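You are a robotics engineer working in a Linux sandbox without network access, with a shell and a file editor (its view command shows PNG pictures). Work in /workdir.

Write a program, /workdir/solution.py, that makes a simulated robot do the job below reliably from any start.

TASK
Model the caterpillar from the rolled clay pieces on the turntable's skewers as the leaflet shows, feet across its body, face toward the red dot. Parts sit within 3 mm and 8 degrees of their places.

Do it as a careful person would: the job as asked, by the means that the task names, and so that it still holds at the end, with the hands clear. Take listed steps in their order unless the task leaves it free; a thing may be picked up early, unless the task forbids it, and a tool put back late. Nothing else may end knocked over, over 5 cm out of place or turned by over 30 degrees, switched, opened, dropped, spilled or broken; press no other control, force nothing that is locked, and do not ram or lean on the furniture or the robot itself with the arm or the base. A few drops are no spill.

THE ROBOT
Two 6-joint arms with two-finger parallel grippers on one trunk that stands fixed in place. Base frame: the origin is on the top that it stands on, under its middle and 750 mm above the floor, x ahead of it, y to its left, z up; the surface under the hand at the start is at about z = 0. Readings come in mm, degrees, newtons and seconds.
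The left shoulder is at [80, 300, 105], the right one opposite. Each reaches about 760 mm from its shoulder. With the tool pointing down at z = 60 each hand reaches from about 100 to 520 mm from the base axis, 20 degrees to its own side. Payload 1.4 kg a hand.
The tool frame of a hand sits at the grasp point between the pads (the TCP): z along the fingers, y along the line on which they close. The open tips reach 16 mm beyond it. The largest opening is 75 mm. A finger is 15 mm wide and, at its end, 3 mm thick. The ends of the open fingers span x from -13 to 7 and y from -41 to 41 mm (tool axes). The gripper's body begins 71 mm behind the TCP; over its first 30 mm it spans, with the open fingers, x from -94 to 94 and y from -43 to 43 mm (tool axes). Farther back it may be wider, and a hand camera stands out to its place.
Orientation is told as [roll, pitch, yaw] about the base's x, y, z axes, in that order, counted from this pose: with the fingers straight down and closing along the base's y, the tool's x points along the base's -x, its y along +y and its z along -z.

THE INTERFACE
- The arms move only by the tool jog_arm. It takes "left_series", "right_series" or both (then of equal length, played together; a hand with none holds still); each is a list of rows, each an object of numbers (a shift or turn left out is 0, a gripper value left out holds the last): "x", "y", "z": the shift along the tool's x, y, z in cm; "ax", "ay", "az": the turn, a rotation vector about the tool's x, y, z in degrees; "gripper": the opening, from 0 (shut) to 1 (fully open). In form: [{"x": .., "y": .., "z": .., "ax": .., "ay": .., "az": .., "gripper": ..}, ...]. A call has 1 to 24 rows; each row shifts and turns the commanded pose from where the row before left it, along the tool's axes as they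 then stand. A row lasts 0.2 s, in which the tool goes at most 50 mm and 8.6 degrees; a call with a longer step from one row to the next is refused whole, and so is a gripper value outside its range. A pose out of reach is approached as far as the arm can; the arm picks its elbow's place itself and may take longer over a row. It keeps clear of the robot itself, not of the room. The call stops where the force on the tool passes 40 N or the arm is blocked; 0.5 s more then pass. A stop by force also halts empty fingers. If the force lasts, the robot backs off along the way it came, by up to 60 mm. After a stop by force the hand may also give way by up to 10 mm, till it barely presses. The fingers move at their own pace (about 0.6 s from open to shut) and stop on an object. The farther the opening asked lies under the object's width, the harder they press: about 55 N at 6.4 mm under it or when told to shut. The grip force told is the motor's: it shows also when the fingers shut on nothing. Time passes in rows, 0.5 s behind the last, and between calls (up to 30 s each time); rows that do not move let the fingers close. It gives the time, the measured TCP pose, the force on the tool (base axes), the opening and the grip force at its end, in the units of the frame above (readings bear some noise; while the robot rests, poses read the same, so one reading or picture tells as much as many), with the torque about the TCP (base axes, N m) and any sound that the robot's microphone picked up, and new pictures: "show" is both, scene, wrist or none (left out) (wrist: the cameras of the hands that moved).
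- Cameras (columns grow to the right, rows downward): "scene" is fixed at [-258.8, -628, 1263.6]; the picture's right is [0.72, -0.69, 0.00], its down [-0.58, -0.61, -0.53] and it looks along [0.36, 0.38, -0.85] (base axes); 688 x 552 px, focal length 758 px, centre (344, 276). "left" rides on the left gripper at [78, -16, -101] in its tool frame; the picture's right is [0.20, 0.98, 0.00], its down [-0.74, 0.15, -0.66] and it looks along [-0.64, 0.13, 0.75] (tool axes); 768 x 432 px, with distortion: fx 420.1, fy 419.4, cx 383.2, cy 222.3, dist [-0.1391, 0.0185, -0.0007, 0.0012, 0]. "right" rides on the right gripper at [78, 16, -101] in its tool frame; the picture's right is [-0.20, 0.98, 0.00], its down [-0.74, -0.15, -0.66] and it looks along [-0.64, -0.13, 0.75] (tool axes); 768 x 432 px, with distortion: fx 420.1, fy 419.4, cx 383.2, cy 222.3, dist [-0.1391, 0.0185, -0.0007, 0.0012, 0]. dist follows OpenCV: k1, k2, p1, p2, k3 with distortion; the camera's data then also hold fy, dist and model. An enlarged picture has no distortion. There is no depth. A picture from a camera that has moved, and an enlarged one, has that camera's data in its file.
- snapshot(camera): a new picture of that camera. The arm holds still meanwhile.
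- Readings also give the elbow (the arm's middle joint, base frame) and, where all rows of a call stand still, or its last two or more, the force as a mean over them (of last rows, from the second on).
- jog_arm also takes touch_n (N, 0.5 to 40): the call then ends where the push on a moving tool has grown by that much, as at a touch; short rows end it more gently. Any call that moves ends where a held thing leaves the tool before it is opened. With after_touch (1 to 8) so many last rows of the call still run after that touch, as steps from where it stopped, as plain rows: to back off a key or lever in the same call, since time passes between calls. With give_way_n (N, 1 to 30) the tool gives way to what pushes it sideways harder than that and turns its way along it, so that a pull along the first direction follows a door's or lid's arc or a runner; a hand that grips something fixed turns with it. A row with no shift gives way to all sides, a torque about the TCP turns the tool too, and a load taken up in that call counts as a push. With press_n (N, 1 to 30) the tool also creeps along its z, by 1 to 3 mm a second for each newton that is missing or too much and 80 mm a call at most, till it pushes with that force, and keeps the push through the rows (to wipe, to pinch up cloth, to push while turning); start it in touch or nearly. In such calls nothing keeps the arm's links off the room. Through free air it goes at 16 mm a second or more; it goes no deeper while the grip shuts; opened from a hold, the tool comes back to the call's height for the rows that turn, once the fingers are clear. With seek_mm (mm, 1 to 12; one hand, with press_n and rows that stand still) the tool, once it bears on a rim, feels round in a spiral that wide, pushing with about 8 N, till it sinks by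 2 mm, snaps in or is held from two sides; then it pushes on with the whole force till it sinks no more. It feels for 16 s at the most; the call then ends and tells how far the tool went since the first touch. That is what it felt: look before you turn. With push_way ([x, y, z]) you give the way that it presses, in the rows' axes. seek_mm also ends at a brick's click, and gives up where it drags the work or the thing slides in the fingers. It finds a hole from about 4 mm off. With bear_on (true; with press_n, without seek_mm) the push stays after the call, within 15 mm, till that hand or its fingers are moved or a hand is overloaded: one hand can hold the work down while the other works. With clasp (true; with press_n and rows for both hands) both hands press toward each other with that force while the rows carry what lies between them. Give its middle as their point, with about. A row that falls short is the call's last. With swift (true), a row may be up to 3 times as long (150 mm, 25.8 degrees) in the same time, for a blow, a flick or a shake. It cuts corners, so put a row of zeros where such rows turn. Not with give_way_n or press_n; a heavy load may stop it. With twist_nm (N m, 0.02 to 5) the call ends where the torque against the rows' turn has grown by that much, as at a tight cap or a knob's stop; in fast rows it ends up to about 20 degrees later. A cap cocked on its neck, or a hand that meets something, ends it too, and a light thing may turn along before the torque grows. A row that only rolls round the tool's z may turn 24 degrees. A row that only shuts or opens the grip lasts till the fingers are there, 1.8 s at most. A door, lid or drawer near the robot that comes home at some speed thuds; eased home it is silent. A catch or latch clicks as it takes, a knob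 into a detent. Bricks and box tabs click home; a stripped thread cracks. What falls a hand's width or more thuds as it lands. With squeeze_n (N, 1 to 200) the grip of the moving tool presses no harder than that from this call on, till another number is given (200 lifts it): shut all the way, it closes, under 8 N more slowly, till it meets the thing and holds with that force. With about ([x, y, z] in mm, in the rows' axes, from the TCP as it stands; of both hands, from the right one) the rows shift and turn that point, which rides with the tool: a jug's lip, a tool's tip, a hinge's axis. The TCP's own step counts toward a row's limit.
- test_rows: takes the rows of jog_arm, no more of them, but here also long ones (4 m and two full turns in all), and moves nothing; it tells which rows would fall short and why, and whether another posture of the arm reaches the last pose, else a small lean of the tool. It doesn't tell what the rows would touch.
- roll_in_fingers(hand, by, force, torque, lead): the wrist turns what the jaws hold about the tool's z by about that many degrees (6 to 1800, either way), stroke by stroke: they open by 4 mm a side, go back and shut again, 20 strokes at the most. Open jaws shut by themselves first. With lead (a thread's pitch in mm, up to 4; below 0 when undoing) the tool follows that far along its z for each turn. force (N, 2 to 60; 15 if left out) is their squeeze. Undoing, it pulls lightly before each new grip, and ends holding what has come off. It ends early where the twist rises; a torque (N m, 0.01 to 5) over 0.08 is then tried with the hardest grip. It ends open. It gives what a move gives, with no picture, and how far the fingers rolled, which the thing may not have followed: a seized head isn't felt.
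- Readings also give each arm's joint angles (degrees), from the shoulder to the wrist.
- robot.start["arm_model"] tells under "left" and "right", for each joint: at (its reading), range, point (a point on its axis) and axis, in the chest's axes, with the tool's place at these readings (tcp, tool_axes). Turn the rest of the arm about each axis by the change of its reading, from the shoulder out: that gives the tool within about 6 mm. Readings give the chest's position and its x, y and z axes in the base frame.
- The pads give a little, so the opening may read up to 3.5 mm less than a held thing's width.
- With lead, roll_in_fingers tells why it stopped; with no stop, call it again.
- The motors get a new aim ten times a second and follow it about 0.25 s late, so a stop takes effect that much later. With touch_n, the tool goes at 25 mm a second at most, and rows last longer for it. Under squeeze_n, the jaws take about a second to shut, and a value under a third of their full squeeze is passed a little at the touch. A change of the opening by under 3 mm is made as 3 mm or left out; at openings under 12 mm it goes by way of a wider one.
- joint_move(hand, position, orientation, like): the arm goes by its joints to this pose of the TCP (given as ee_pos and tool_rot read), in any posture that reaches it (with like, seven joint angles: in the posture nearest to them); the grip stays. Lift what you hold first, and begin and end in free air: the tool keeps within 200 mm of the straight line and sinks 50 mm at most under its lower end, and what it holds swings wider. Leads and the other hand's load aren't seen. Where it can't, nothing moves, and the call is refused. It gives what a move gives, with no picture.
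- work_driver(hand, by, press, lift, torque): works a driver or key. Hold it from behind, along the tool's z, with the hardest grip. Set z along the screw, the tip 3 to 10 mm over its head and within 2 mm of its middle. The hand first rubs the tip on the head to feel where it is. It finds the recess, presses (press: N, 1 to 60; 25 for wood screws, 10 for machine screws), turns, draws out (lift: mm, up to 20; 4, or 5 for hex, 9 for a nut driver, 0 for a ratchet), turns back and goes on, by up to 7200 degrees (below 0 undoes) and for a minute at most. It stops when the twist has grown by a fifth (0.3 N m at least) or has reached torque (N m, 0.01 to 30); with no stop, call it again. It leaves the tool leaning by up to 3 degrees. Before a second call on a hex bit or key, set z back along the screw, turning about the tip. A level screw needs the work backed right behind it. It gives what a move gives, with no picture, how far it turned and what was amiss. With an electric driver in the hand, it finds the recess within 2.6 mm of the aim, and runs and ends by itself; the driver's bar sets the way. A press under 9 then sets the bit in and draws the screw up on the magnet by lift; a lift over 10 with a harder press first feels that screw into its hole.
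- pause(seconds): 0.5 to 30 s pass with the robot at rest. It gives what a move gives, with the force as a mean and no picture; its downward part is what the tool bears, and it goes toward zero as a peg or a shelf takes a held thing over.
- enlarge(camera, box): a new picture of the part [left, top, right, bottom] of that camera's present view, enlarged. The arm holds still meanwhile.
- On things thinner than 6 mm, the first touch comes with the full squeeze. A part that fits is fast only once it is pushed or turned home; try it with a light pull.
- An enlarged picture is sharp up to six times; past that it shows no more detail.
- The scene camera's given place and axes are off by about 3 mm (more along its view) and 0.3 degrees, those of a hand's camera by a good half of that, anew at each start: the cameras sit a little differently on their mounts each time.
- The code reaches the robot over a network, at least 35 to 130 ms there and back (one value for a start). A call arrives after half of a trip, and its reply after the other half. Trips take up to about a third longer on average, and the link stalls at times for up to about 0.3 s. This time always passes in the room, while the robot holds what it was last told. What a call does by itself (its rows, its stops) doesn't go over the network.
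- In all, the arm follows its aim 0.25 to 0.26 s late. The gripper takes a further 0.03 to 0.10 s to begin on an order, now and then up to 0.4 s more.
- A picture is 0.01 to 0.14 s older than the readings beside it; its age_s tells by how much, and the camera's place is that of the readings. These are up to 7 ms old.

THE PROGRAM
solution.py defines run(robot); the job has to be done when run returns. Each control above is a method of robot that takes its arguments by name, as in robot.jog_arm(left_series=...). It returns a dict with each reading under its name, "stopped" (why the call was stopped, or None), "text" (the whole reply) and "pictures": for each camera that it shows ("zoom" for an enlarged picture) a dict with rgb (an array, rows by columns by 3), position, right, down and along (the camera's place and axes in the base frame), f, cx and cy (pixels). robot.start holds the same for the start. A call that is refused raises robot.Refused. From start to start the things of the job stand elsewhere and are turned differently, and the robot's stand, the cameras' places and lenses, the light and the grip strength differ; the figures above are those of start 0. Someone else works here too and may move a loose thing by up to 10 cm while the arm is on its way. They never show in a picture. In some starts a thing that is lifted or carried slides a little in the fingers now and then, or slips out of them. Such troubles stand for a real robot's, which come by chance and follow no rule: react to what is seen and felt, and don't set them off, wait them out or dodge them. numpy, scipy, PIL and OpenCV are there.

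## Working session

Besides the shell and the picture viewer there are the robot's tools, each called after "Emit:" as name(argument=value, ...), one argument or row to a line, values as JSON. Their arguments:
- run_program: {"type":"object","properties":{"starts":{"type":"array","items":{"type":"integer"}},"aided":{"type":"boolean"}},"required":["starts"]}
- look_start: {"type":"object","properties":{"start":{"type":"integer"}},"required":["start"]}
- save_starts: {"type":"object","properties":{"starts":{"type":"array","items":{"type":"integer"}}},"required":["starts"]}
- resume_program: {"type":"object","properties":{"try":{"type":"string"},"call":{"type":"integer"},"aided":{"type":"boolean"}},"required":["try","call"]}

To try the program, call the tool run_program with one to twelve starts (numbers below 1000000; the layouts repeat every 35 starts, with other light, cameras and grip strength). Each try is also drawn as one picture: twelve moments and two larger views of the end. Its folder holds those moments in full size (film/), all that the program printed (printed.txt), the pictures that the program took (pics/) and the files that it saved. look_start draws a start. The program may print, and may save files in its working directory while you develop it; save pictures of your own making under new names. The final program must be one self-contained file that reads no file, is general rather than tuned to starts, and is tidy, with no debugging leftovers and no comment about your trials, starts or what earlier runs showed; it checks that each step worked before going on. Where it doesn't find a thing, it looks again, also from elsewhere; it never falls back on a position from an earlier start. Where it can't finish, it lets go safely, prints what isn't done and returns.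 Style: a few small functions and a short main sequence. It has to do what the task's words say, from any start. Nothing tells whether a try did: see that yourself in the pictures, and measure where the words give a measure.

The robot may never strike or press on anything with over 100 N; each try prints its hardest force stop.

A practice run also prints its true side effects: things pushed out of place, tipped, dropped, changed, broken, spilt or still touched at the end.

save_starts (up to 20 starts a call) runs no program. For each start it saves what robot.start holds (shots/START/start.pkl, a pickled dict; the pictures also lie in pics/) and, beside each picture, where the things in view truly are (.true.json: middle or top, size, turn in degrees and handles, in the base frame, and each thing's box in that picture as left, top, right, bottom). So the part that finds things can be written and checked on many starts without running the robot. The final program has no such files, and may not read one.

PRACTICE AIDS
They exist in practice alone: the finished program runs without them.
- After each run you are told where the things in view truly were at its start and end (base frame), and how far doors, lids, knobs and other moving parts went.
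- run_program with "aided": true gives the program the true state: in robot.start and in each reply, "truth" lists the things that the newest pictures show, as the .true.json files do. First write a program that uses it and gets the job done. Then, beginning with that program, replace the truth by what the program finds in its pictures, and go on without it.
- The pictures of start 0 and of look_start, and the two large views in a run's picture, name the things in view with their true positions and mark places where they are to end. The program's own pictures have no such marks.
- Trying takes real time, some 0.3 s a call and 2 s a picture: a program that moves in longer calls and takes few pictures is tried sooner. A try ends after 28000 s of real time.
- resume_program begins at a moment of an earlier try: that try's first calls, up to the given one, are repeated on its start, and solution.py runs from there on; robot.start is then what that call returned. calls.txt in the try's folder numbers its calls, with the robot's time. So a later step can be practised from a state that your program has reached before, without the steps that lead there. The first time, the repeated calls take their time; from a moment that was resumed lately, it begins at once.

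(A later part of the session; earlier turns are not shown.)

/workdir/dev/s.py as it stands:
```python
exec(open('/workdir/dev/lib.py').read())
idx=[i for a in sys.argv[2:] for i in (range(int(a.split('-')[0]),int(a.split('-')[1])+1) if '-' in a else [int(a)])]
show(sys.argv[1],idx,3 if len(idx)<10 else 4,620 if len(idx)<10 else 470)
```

View /workdir/viz/m.png

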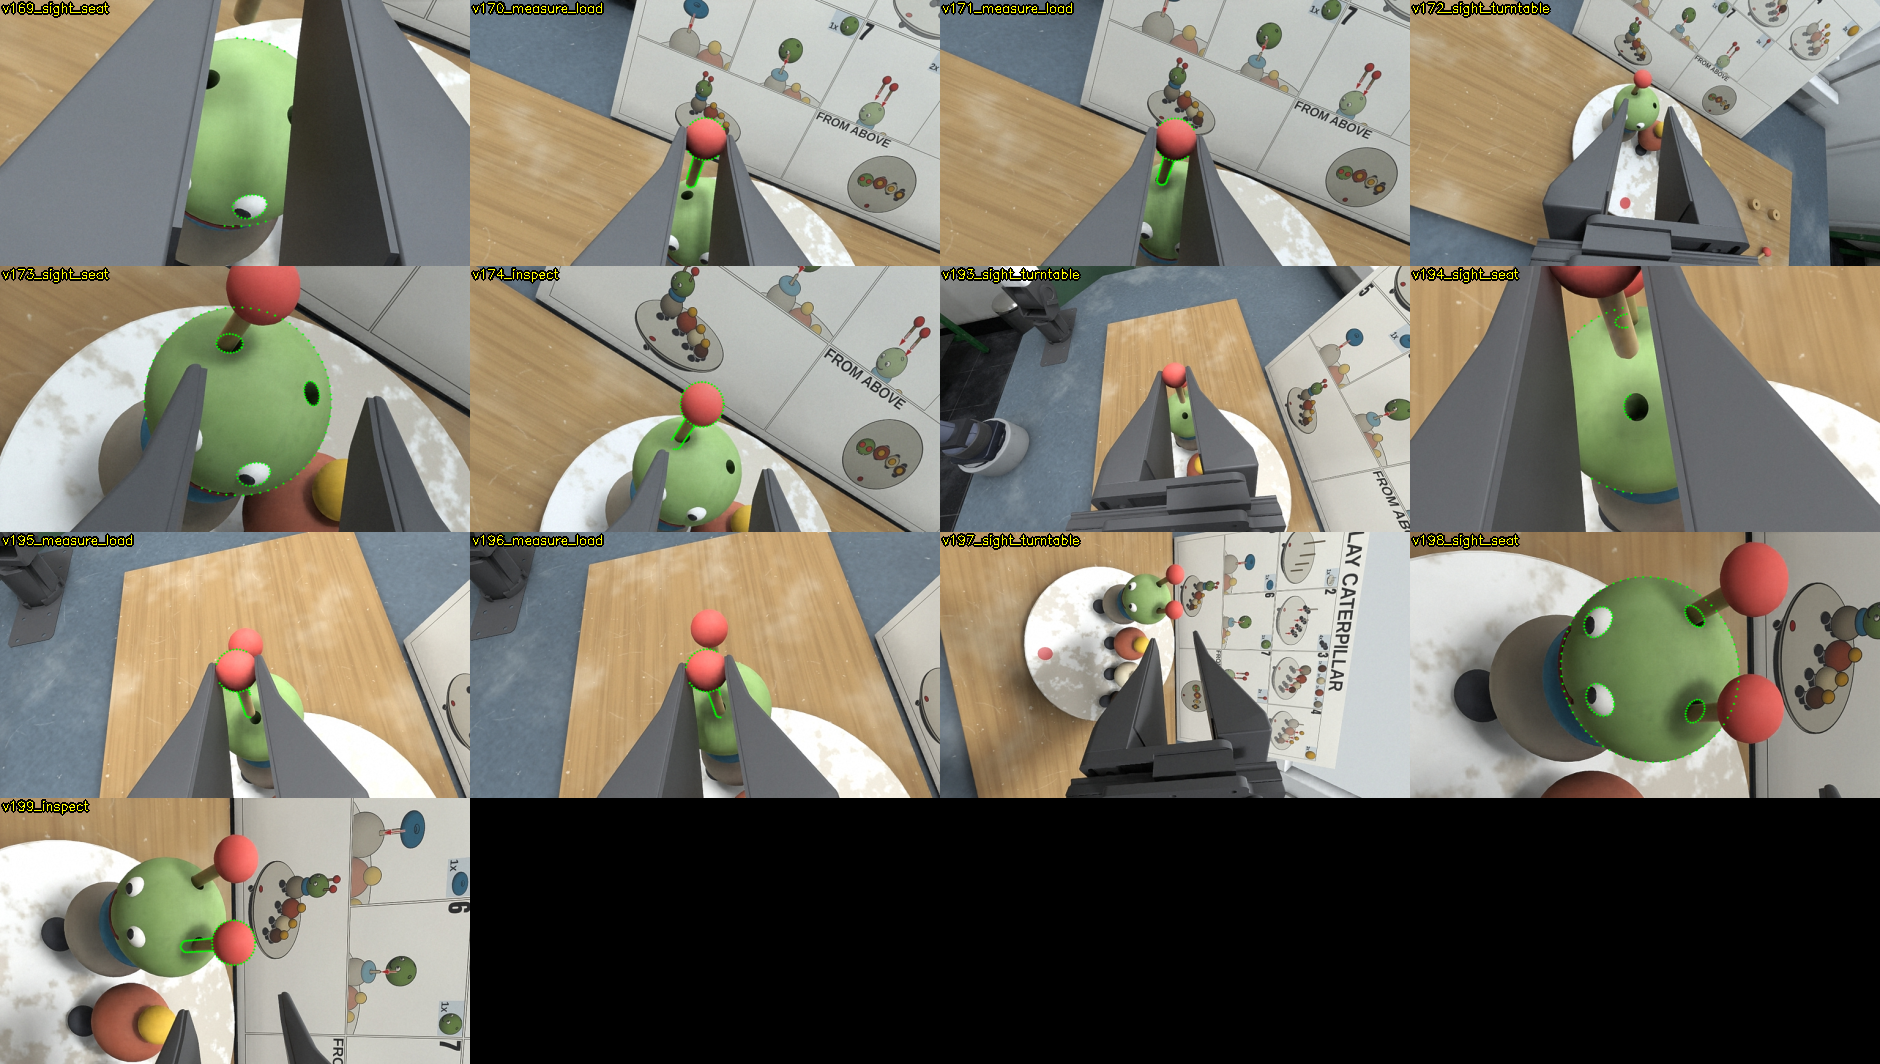

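```bash
cd /workdir; ls viz | head -50; ls runs/002_start1/pics runs/004_start0/pics runs/005_start0/pics | head -80; python3 - <<'E'
import cv2
im=cv2.imread('/workdir/runs/014_start10/v170_measure_load.jpg');print(im.shape)
im=cv2.imread('/workdir/runs/014_start10/v174_inspect.jpg');a=cv2.resize(im[0:216,230:500],None,fx=4,fy=4,interpolation=cv2.INTER_CUBIC)
im=cv2.imread('/workdir/runs/014_start10/v199_inspect.jpg');b=cv2.resize(im[20:290,170:386+170],None,fx=864/270,fy=864/270,interpolation=cv2.INTER_CUBIC)
import numpy as np
cv2.imwrite('/workdir/viz/m.png',np.hstack([a,b[:864]])[:,:2000])
E
```

```text
a.png
b.png
brown.png
cream.png
grey.png
m.png
m2.png
red.png
starts0.png
starts1.png
starts2.png
runs/002_start1/pics:
000_left.json
000_left.png
000_right.json
000_right.png
000_scene.json
000_scene.png

runs/004_start0/pics:
000_left.json
000_left.png
000_right.json
000_right.png
000_scene.json
000_scene.png
001_zoom.json
001_zoom.png
002_zoom.json
002_zoom.png
003_zoom.json
003_zoom.png
004_zoom.json
004_zoom.png
005_zoom.json
005_zoom.png
006_zoom.json
006_zoom.png
007_zoom.json
007_zoom.png
008_zoom.json
008_zoom.png
009_zoom.json
009_zoom.png

runs/005_start0/pics:
000_left.json
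000_left.png
000_right.json
000_right.png
000_scene.json
000_scene.png
116_left.json
116_left.png
117_zoom.json
117_zoom.png
118_zoom.json
118_zoom.png
(435, 768, 3)
```

View /workdir/viz/m.png

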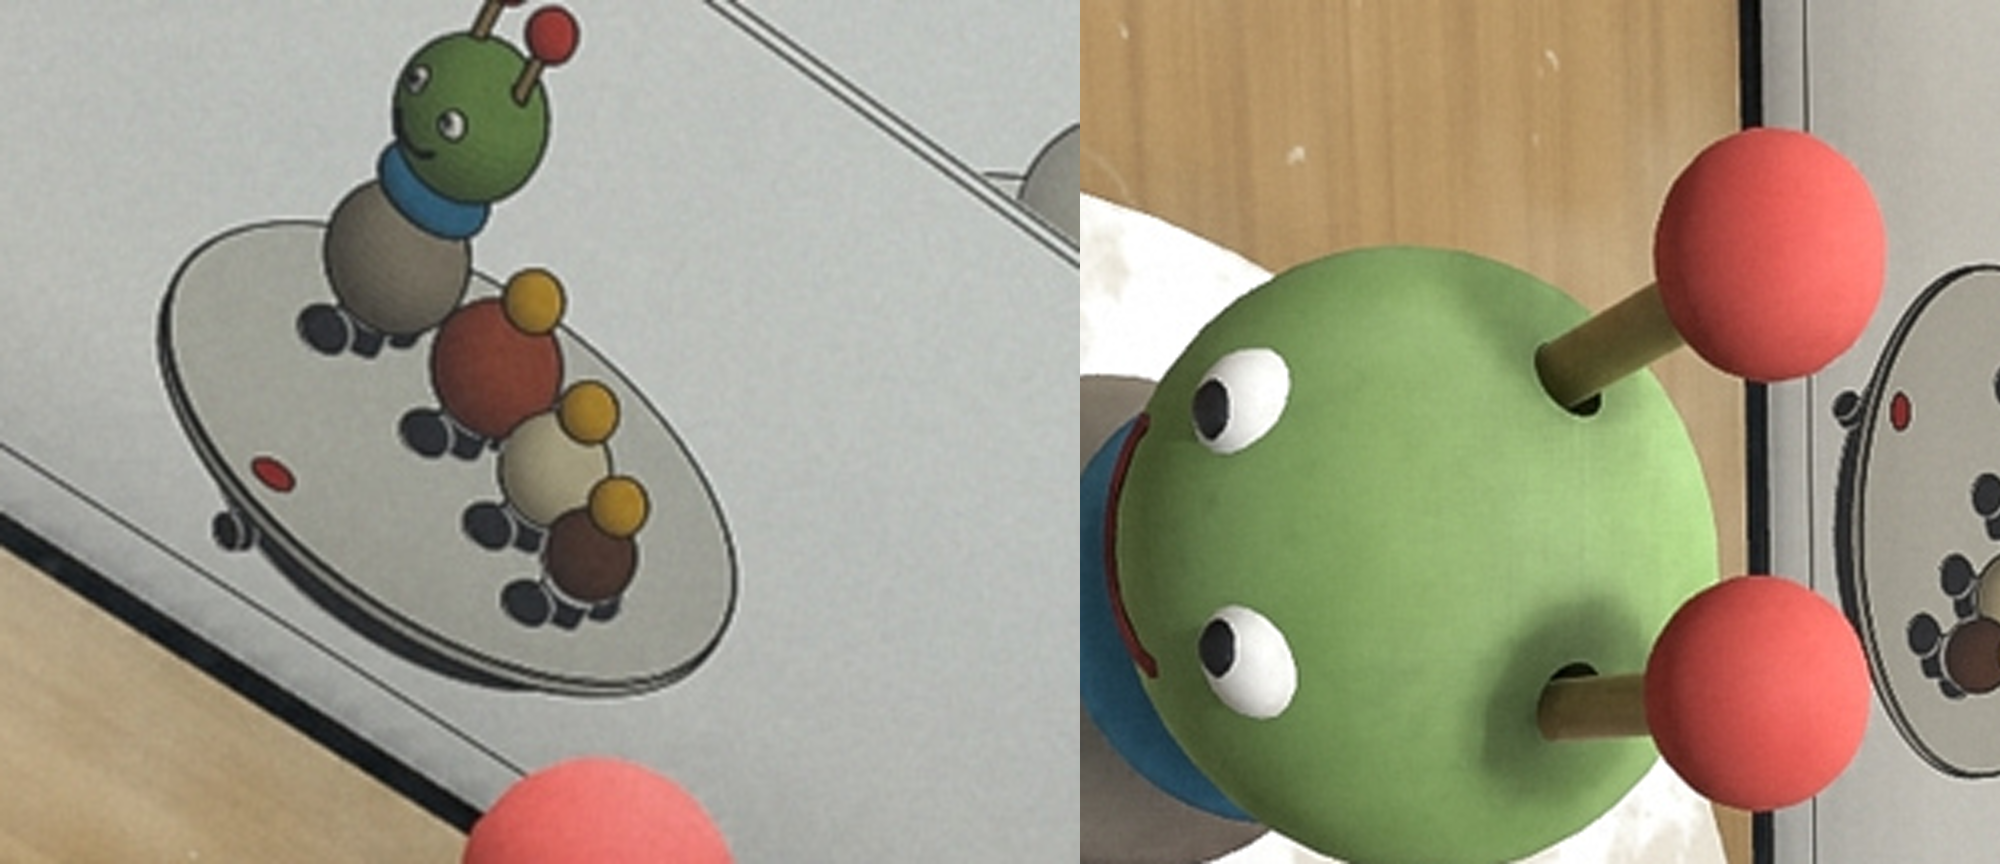

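```bash
cd /workdir; python3 dev/s.py 014_start7 116-127 82 83 132 134; sed -n '/t405 v81/,/t449/p' runs/014_start7/dev.txt | cut -c1-200
```

```text
[273 t405 v81]    examine red ball q1.00 m1 at [279.2 161.1  30.5] tilt 1 moved [ 1.2  1.1 -0.6] 0.7 true [294.0, 161.0, 32.0] 0 175.0
[273 t405 v81] best_grasp red ball 2.2 right pitch 0 slant -15 46.0
[278 t424 v82]    approach red ball q1.00 m1 at [278.1 162.3  32.6] tilt 1 moved [-1.2  1.2  1.5] 1.0 true [294.0, 161.0, 32.0] 0 175.0
[281 t427 v82]       straight 2 3 err [ 0.4  0.5 -0.9] 0.2deg F [ 0.  -1.4 -0.8] 55.4
[287 t433 v82]       straight 1 6 err [ 0.1 -0.6  1.8] 0.3deg F [ 0.  -0.5 -0.2] 55.4
[290 t435 v83]    measure_load red ball q1.00 m1 at [279.2 159.4  71.1] tilt 1 moved [ 2.3 -0.6  0.7] 0.3 true [293.0, 160.0, 70.0] 1 175.0
[290 t435 v83] best_seating pitch 1 slant -15 2.0
[290 t435 v83] best_seating pitch 1 slant -15 2.0
[291 t439 v83] STOP stopped in row 5 (right hand): the held thing left the tool; the commanded pose is now the measured one
[291 t439 v83] thread_on TROUBLE Stopped the right arm stopped: stopped in row 5 (right hand): the held thing left the tool; the commanded pose is now the measured one
[297 t449 v85] best_rest [226.3 103.6  41.5] pitch -0 slant -15 tilt 1
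```

View /workdir/viz/m.png

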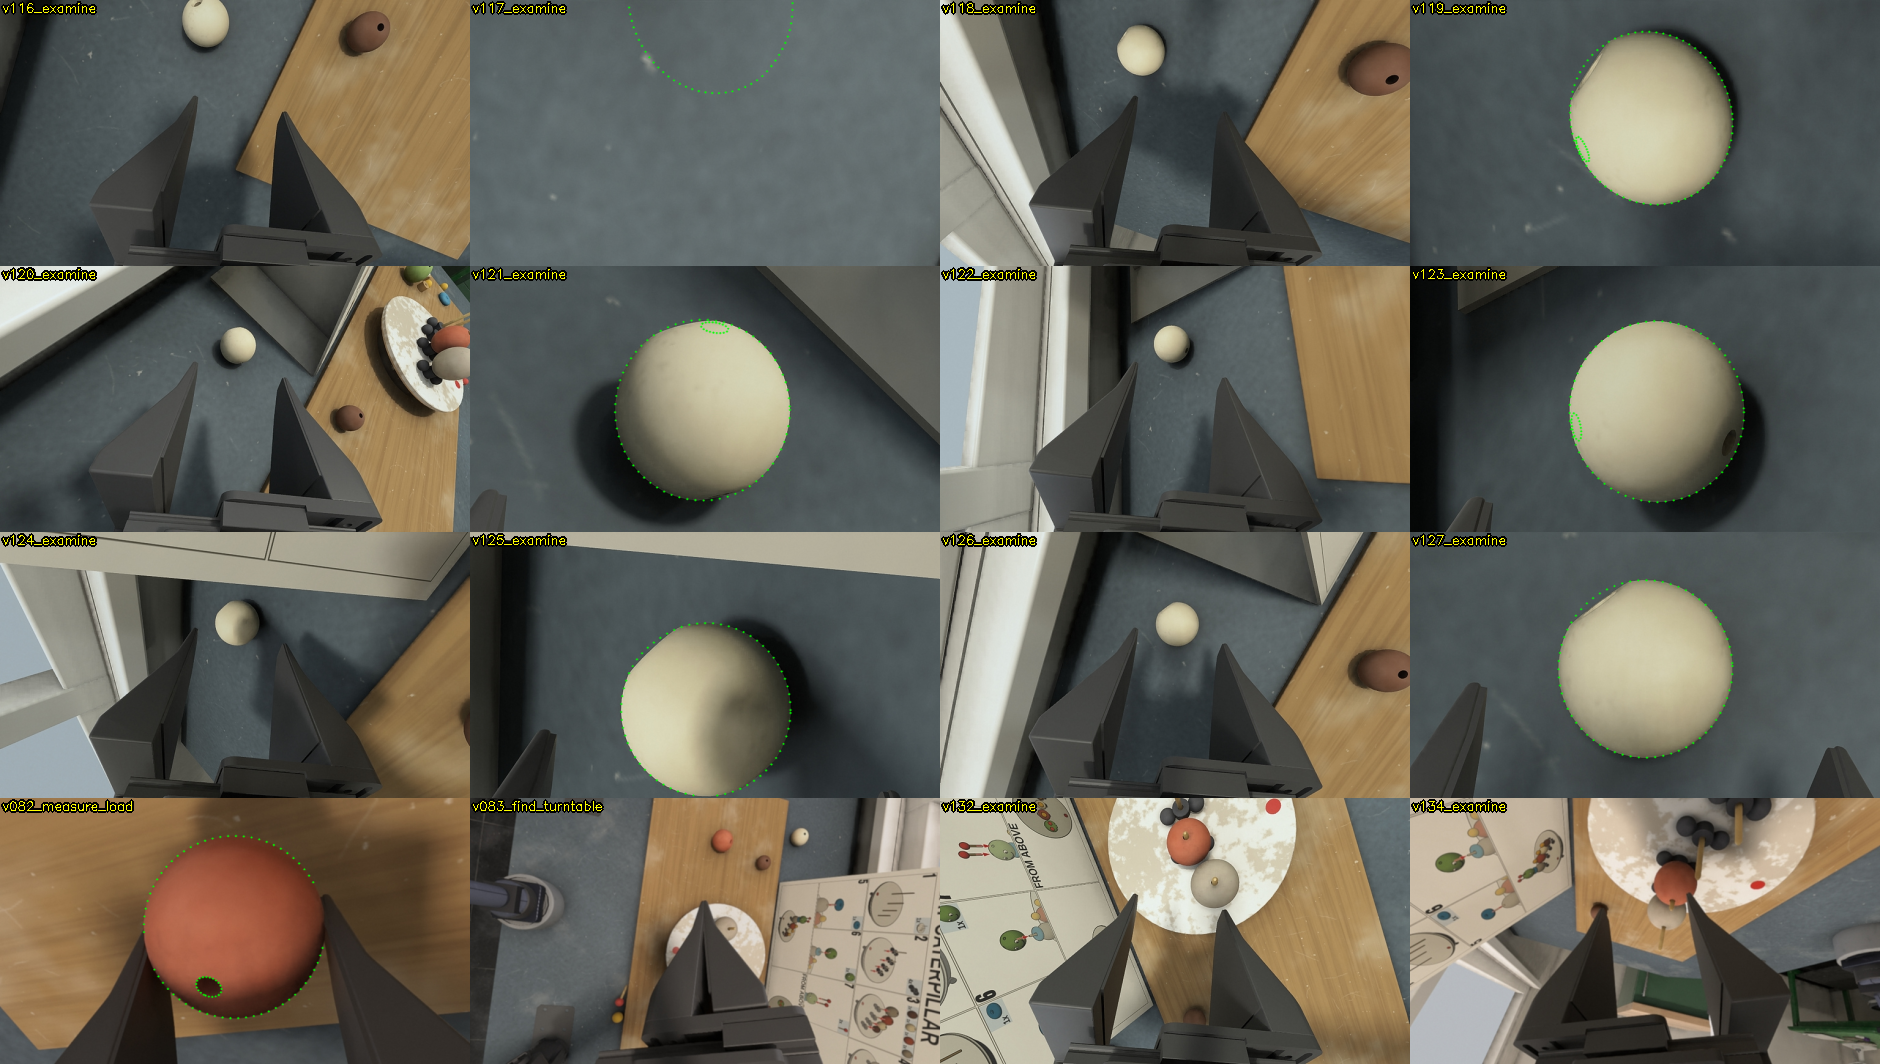

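```bash
cd /workdir && ls && wc -l src/* && cat mk.sh && cat src/a_geo.py src/b_vision.py
```

```text
dev
mk.sh
pics
runs
shots
solution.py
src
start0
viz
  121 src/a_geo.py
  167 src/b_vision.py
  152 src/c_models.py
  142 src/d_arm.py
  138 src/e_room.py
   79 src/f_find.py
  186 src/g_survey.py
  127 src/h_plan.py
  259 src/i_task.py
   42 src/x_collect.py
  142 src/x_test1.py
   68 src/y_dev.py
 1623 total
#!/bin/sh
cd /workdir
if [ "$1" = final ]; then cat src/[a-w]_*.py > solution.py; else cat src/[a-w]_*.py src/y_dev.py > solution.py; fi
python3 -c "import ast;ast.parse(open('solution.py').read())"; wc -l solution.py
from contextlib import suppress
from copy import copy

import cv2
import numpy as np
from scipy.spatial import ConvexHull
from scipy.spatial.transform import Rotation

# ---------------------------------------------------------------- geometry
# Lengths are mm and angles degrees; a pose is a 4 x 4 matrix, or a stack of them.

X, Y, Z = np.eye(3)
DICE = np.random.default_rng(0)


def norm(v):
    return np.linalg.norm(v, axis=-1)


def unit(v):
    return v / (norm(v)[..., None] + 1e-12)


def pose(place=(0, 0, 0), axes=np.eye(3)):
    T = np.zeros(np.broadcast_shapes(np.shape(place)[:-1], np.shape(axes)[:-2]) + (4, 4))
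    T[..., :3, :3], T[..., :3, 3], T[..., 3, 3] = axes, place, 1
    return T


def twist(v):
    """The pose for a shift and a rotation vector, six numbers."""
    v = np.asarray(v, float)
    axes = Rotation.from_rotvec(np.radians(v[..., 3:]).reshape(-1, 3)).as_matrix()
    return pose(v[..., :3], axes.reshape(v.shape[:-1] + (3, 3)))


def untwist(T):
    turns = Rotation.from_matrix(T[..., :3, :3].reshape(-1, 3, 3)).as_rotvec(degrees=True)
    return np.concatenate([T[..., :3, 3], turns.reshape(T.shape[:-2] + (3,))], -1)


def turn(axis, by):
    return twist(np.multiply.outer(by, np.r_[0, 0, 0, axis]))


def inv(T):
    axes = T[..., :3, :3].swapaxes(-1, -2)
    return pose(-(axes @ T[..., :3, 3:])[..., 0], axes)


def apply(T, points):
    points = np.asarray(points, float)
    moved = np.atleast_2d(points) @ T[..., :3, :3].swapaxes(-1, -2) + T[..., None, :3, 3]
    return moved[..., 0, :] if points.ndim == 1 else moved


def grid(*ranges):
    return np.stack(np.meshgrid(*ranges, indexing='ij'), -1).reshape(-1, len(ranges))


def angle(a, b):
    return np.degrees(np.arccos(np.clip((unit(a) * unit(b)).sum(-1), -1, 1)))


def gap(A, B):
    """Distance and angle between two poses."""
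    v = untwist(inv(A) @ B)
    return norm(v[..., :3]), norm(v[..., 3:])


# ---------------------------------------------------------------- kinematics

DOWN = turn(Y, 180)
TOOL = DOWN @ pose([44, 0, 166.4])
BASES = {'left': pose([60, 300, 105]), 'right': pose([60, -300, 105])}
LINKS = [((0, 0, 0), Z, 0), ((20, 0, 0), Y, 0), ((0, 0, 264), Y, 90),
         ((245, 0, 60), Y, 90), ((0, 0, -74), X, 0), ((0, 0, 0), Z, 0)]
LOWEST = np.array([-148, -88, 2, -88, -88, -118])
HIGHEST = np.array([148, 118, 175, 88, 88, 118])


def link_poses(base, q):
    poses = []
    for i, (offset, axis, zero) in enumerate(LINKS):
        base = base @ pose(offset) @ turn(axis, q[..., i] - zero)
        poses.append(base)
    return poses


def forward(base, q):
    return link_poses(base, q)[-1] @ TOOL


def backward(base, T):
    """The joint angles for tool poses; out of reach, the elbow lies beyond its limit."""
    wrist = inv(base) @ T @ inv(TOOL)
    x, y, z = np.moveaxis(wrist[..., :3, 3], -1, 0)
    yaw = np.degrees(np.arctan2(y, x))
    wrist = turn(Z, -yaw) @ wrist
    side = -np.degrees(np.arcsin(np.clip(wrist[..., 1, 2], -1, 1)))
    pitch = np.arctan2(wrist[..., 0, 2], wrist[..., 2, 2])
    out, up = np.hypot(x, y) - 20 + 74 * np.sin(pitch), z + 74 * np.cos(pitch)
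    bend = np.arccos(np.clip((out ** 2 + up ** 2 - 264 ** 2 - 252.24 ** 2) / (2 * 264 * 252.24), -1, 1))
    shoulder = np.degrees(np.arctan2(out, up) - np.arctan2(252.24 * np.sin(bend), 264 + 252.24 * np.cos(bend)))
    elbow = np.where(bend > 0.2, np.degrees(bend) + 13.76, -90)
    wrist = turn(X, -side) @ turn(Y, -np.degrees(pitch)) @ wrist
    roll = np.degrees(np.arctan2(wrist[..., 1, 0], wrist[..., 0, 0]))
    return np.stack([yaw, shoulder, elbow, np.degrees(pitch) + 180 - shoulder - elbow, side, roll], -1)


def joint_room(q):
    return np.minimum(q - LOWEST, HIGHEST - q).min(-1)


def gravity_torques(q):
    links = link_poses(pose(), q)
    masses = [(1, 1.3, (0, 0, 132)), (2, 1.0, (122, 0, 30)), (4, 0.45, (0, 0, 0)), (5, 1.0, (0, 0, -50))]
    return np.stack([
        sum((np.cross(apply(links[k], at) - links[j][..., :3, 3], -9.81e-3 * kg * Z)
             * (links[j][..., :3, :3] @ LINKS[j][1])).sum(-1) for k, kg, at in masses if k >= j)
        for j in range(6)], -1)


# ---------------------------------------------------------------- fitting models to pictures

def lathe(profile, at=(0, 0, 0), count=48):
    """The points of (radius, height) rings round the z axis."""
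    a = np.arange(count) * 2 * np.pi / count
    return np.vstack([np.c_[r * np.cos(a), r * np.sin(a), np.full(count, z)] for r, z in profile]) + at


def oval(radius, half_height, floor=-np.inf):
    return [(radius * np.cos(a), max(floor, half_height * np.sin(a)))
            for a in np.linspace(-np.pi / 2, np.pi / 2, 33)]


BEARINGS = np.vstack([lathe([(np.cos(a), np.sin(a)) for a in np.radians([-60, -30, 0, 30, 60])], count=16), Z, -Z])


class Shape:
    """A convex solid, or a flat mark that shows only from the side it is facing."""

    def __init__(self, points, spacing=1.4, facing=None):
        self.points, self.spacing, self.facing = np.asarray(points, float), spacing, facing
        self.faces = BEARINGS
        if facing is None and len(points) <= 64:
            self.faces = unit(np.unique(ConvexHull(points).equations[:, :3].round(4), axis=0))
        self.extent = (self.points @ self.faces.T).max(0)

    def hides(self, eye, points, margin=0):
        along = (points - eye) @ self.faces.T + 1e-9
        t = (self.extent + margin - self.faces @ eye) / along
        return np.where(along < 0, t, 0).max(1) < np.where(along > 0, t, 1).min(1).clip(max=1)

    def distance(self, points):
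        """A lower bound of the distance from the solid."""
        away = norm(points - points.clip(self.points.min(0), self.points.max(0)))
        near = away < 70
        beyond = (points[near] @ self.faces.T - self.extent).max(-1)
        away[near] = np.where(beyond > 0, np.maximum(away[near], beyond), beyond)
        return away


def sample(image, pixels, how=cv2.INTER_LINEAR):
    count = pixels.size // 2
    rows = np.resize(np.float32(pixels), (count // 512 + 1, 512, 2))
    values = cv2.remap(image, rows, None, how, borderMode=cv2.BORDER_REPLICATE)
    return values.reshape(-1, *image.shape[2:])[:count].reshape(pixels.shape[:-1] + image.shape[2:])


class Picture:
    def __init__(self, shot, place, blockers=(), cast=0):
        self.rgb, self.pose, self.blockers = shot['rgb'], place, list(blockers)
        self.f, self.centre = shot['f'], np.array([shot['cx'], shot['cy']])
        blurred = cv2.GaussianBlur(np.float32(self.rgb) / 255, (0, 0), 0.8 if self.f < 600 else 1.2)
        self.lab = cv2.cvtColor(blurred, cv2.COLOR_RGB2Lab)
        self.grain = 0.15 + np.median(norm(self.lab[2::4, ::4] - self.lab[:-2:4, ::4]))
        ratios = -np.diff(np.log(cv2.GaussianBlur(np.float32(self.rgb), (0, 0), 1.5) + 3))
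        self.tints = np.float32(np.dstack([ratios, self.lab[..., 0] / 200]) - cast)  # log R/G, log G/B, lightness

    def behind(self, shapes, T):
        """The same picture, with what these solids cover taken as hidden."""
        other = copy(self)
        other.blockers = self.blockers + [(shapes, T)]
        return other

    def pixels(self, points):
        seen = apply(inv(self.pose), points)
        return seen[..., :2] / np.maximum(seen[..., 2:], 1) * self.f + self.centre

    def rays(self, pixels):
        flat = (pixels - self.centre) / self.f
        return unit(np.concatenate([flat, np.ones_like(flat[..., :1])], -1)) @ self.pose[:3, :3].T

    def shows(self, points):
        pixels = self.pixels(points)
        shown = ((pixels > 3) & (pixels < np.array(self.rgb.shape[1::-1]) - 4)).all(-1)
        for shapes, T in self.blockers:
            for shape in shapes:
                shown &= ~shape.hides(apply(inv(T), self.pose[:3, 3]), apply(inv(T), points), 1)
        return shown

    def scale(self, point):
        return self.f / norm(point - self.pose[:3, 3])

    def contrast(self, pixels, normals, reach):
        """The change of colour along short lines through the pixels."""
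        steps = np.arange(-reach - 1, reach + 1.1, 0.5)
        colours = sample(self.lab, pixels[:, None] + normals[:, None] * steps[:, None], cv2.INTER_CUBIC)
        return steps[2:-2], norm(colours[:, 4:] - colours[:, :-4])


def outline(picture, shapes, T):
    """Visible points on the model's contours, their outward normals in the picture and their shapes' numbers."""
    eye, rows = apply(inv(T), picture.pose[:3, 3]), [np.zeros((0, 6))]
    for i, shape in enumerate(shapes):
        if shape.facing is not None and unit(eye - shape.points.mean(0)) @ shape.facing < 0.3:
            continue
        pixels = picture.pixels(apply(T, shape.points))
        hull = cv2.convexHull(np.float32(pixels), returnPoints=False)[:, 0]
        hull = np.r_[hull, hull[0]]
        sides = np.diff(pixels[hull], axis=0)
        way = np.r_[0, np.cumsum(norm(sides) + 1e-9)]
        at = np.arange(0.01, way[-1], shape.spacing * min(picture.scale(apply(T, shape.points[0])), 50))
        points = np.transpose([np.interp(at, way, c) for c in shape.points[hull].T])
        normals = unit(sides)[np.searchsorted(way, at) - 1][:, ::-1] * [1, -1]
        shown = picture.shows(apply(T, points))
        for other in shapes:
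            if other is not shape and other.facing is None:
                shown &= ~other.hides(eye, points, 0 if shape.facing is None else -3.5)
        rows.append(np.c_[points, normals, np.full(len(at), i)][shown])
    rows = np.vstack(rows)
    return rows[:, :3], rows[:, 3:5], rows[:, 5].astype(int)


def nearest_edges(picture, pixels, normals, reach):
    steps, change = picture.contrast(pixels, normals, reach)
    before, middle, after = change[:, :-2], change[:, 1:-1], change[:, 2:]
    peaks = middle * ((middle >= before) & (middle > after))
    best = np.arange(len(pixels)), np.argmax(peaks / (peaks + 12) * np.exp(-(steps[1:-1] / reach) ** 2), 1)
    fine = 0.25 * (before - after)[best] / np.minimum((before + after - 2 * middle)[best], -1e-6)
    sharpness = (peaks[best] - np.percentile(change, 30, 1)).clip(min=0) / picture.grain
    return pixels + normals * (steps[1:-1][best[1]] + fine.clip(-0.5, 0.5))[:, None], sharpness


def slide(picture, shapes, T, reach):
    """Shift the model across the view, by up to so many pixels, to where it best meets edges."""
    points, normals, _ = outline(picture, shapes, T)
    if len(points) < 10:
        return T
    steps, change = picture.contrast(picture.pixels(apply(T, points)), normals, reach * 1.5)
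    shifts = grid(*[np.arange(-reach, reach + 1)] * 2)
    index = np.rint((shifts @ normals.T - steps[0]) * 2).astype(int).clip(0, len(steps) - 1)
    best = shifts[np.argmax((change / (change + 10))[np.arange(len(points)), index].sum(1))]
    depth = apply(inv(picture.pose) @ T, points.mean(0))[2]
    return pose(picture.pose[:3, :2] @ best * depth / picture.f) @ T


class Fit:
    """The pose at which a model's contours lie on the edges of some pictures, near a first guess."""

    def __init__(self, pictures, shapes, guess, spread, reaches=(12, 8, 5, 3, 3), start=None):
        self.pose, prior = guess if start is None else start, np.diag(1 / np.repeat(spread, 6 // len(spread)) ** 2.0)
        self.certainty, self.hits, self.numbers = prior, np.zeros(0, bool), np.zeros(0, int)
        for reach in reaches:
            contours = [(picture, *outline(picture, shapes, self.pose)) for picture in pictures]
            matches = [(picture, points, normals, numbers,
                        *nearest_edges(picture, picture.pixels(apply(self.pose, points)), normals, reach))
                       for picture, points, normals, numbers in contours if len(points)]
            for scale in reach / np.arange(3, 7) if matches else ():
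                slopes, misses, strength, self.numbers = map(np.concatenate, zip(*[self.misses(*m) for m in matches]))
                weights = strength / (strength + 4) / (1 + (misses / scale) ** 2) ** 2 / (2 * scale) ** 2
                self.certainty = slopes.T @ (slopes * weights[:, None]) + prior
                pull = slopes.T @ (weights * misses) - prior @ untwist(inv(guess) @ self.pose)
                self.pose = self.pose @ twist(np.linalg.solve(self.certainty, pull))
                self.hits = (abs(misses) < reach / 3) & (strength > 1.5)
        self.marks = sum(self.hits[self.numbers == i].sum() > max(9, 0.65 * np.sum(self.numbers == i))
                         for i, shape in enumerate(shapes) if shape.facing is not None)
        self.score = self.hits.sum() - 0.45 * len(self.hits)
        self.quality = self.hits.sum() / max(len(self.hits), 25)

    def misses(self, picture, points, normals, numbers, edges, strength):
        relative = inv(picture.pose) @ self.pose
        seen = apply(relative, points)
        flat = seen[:, :2] / seen[:, 2:]
        slopes = np.c_[normals, -(normals * flat).sum(1)] * picture.f / seen[:, 2:] @ relative[:3, :3]
        return (np.c_[slopes, np.radians(np.cross(points, slopes))],
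                ((edges - flat * picture.f - picture.centre) * normals).sum(1), strength, numbers)
```

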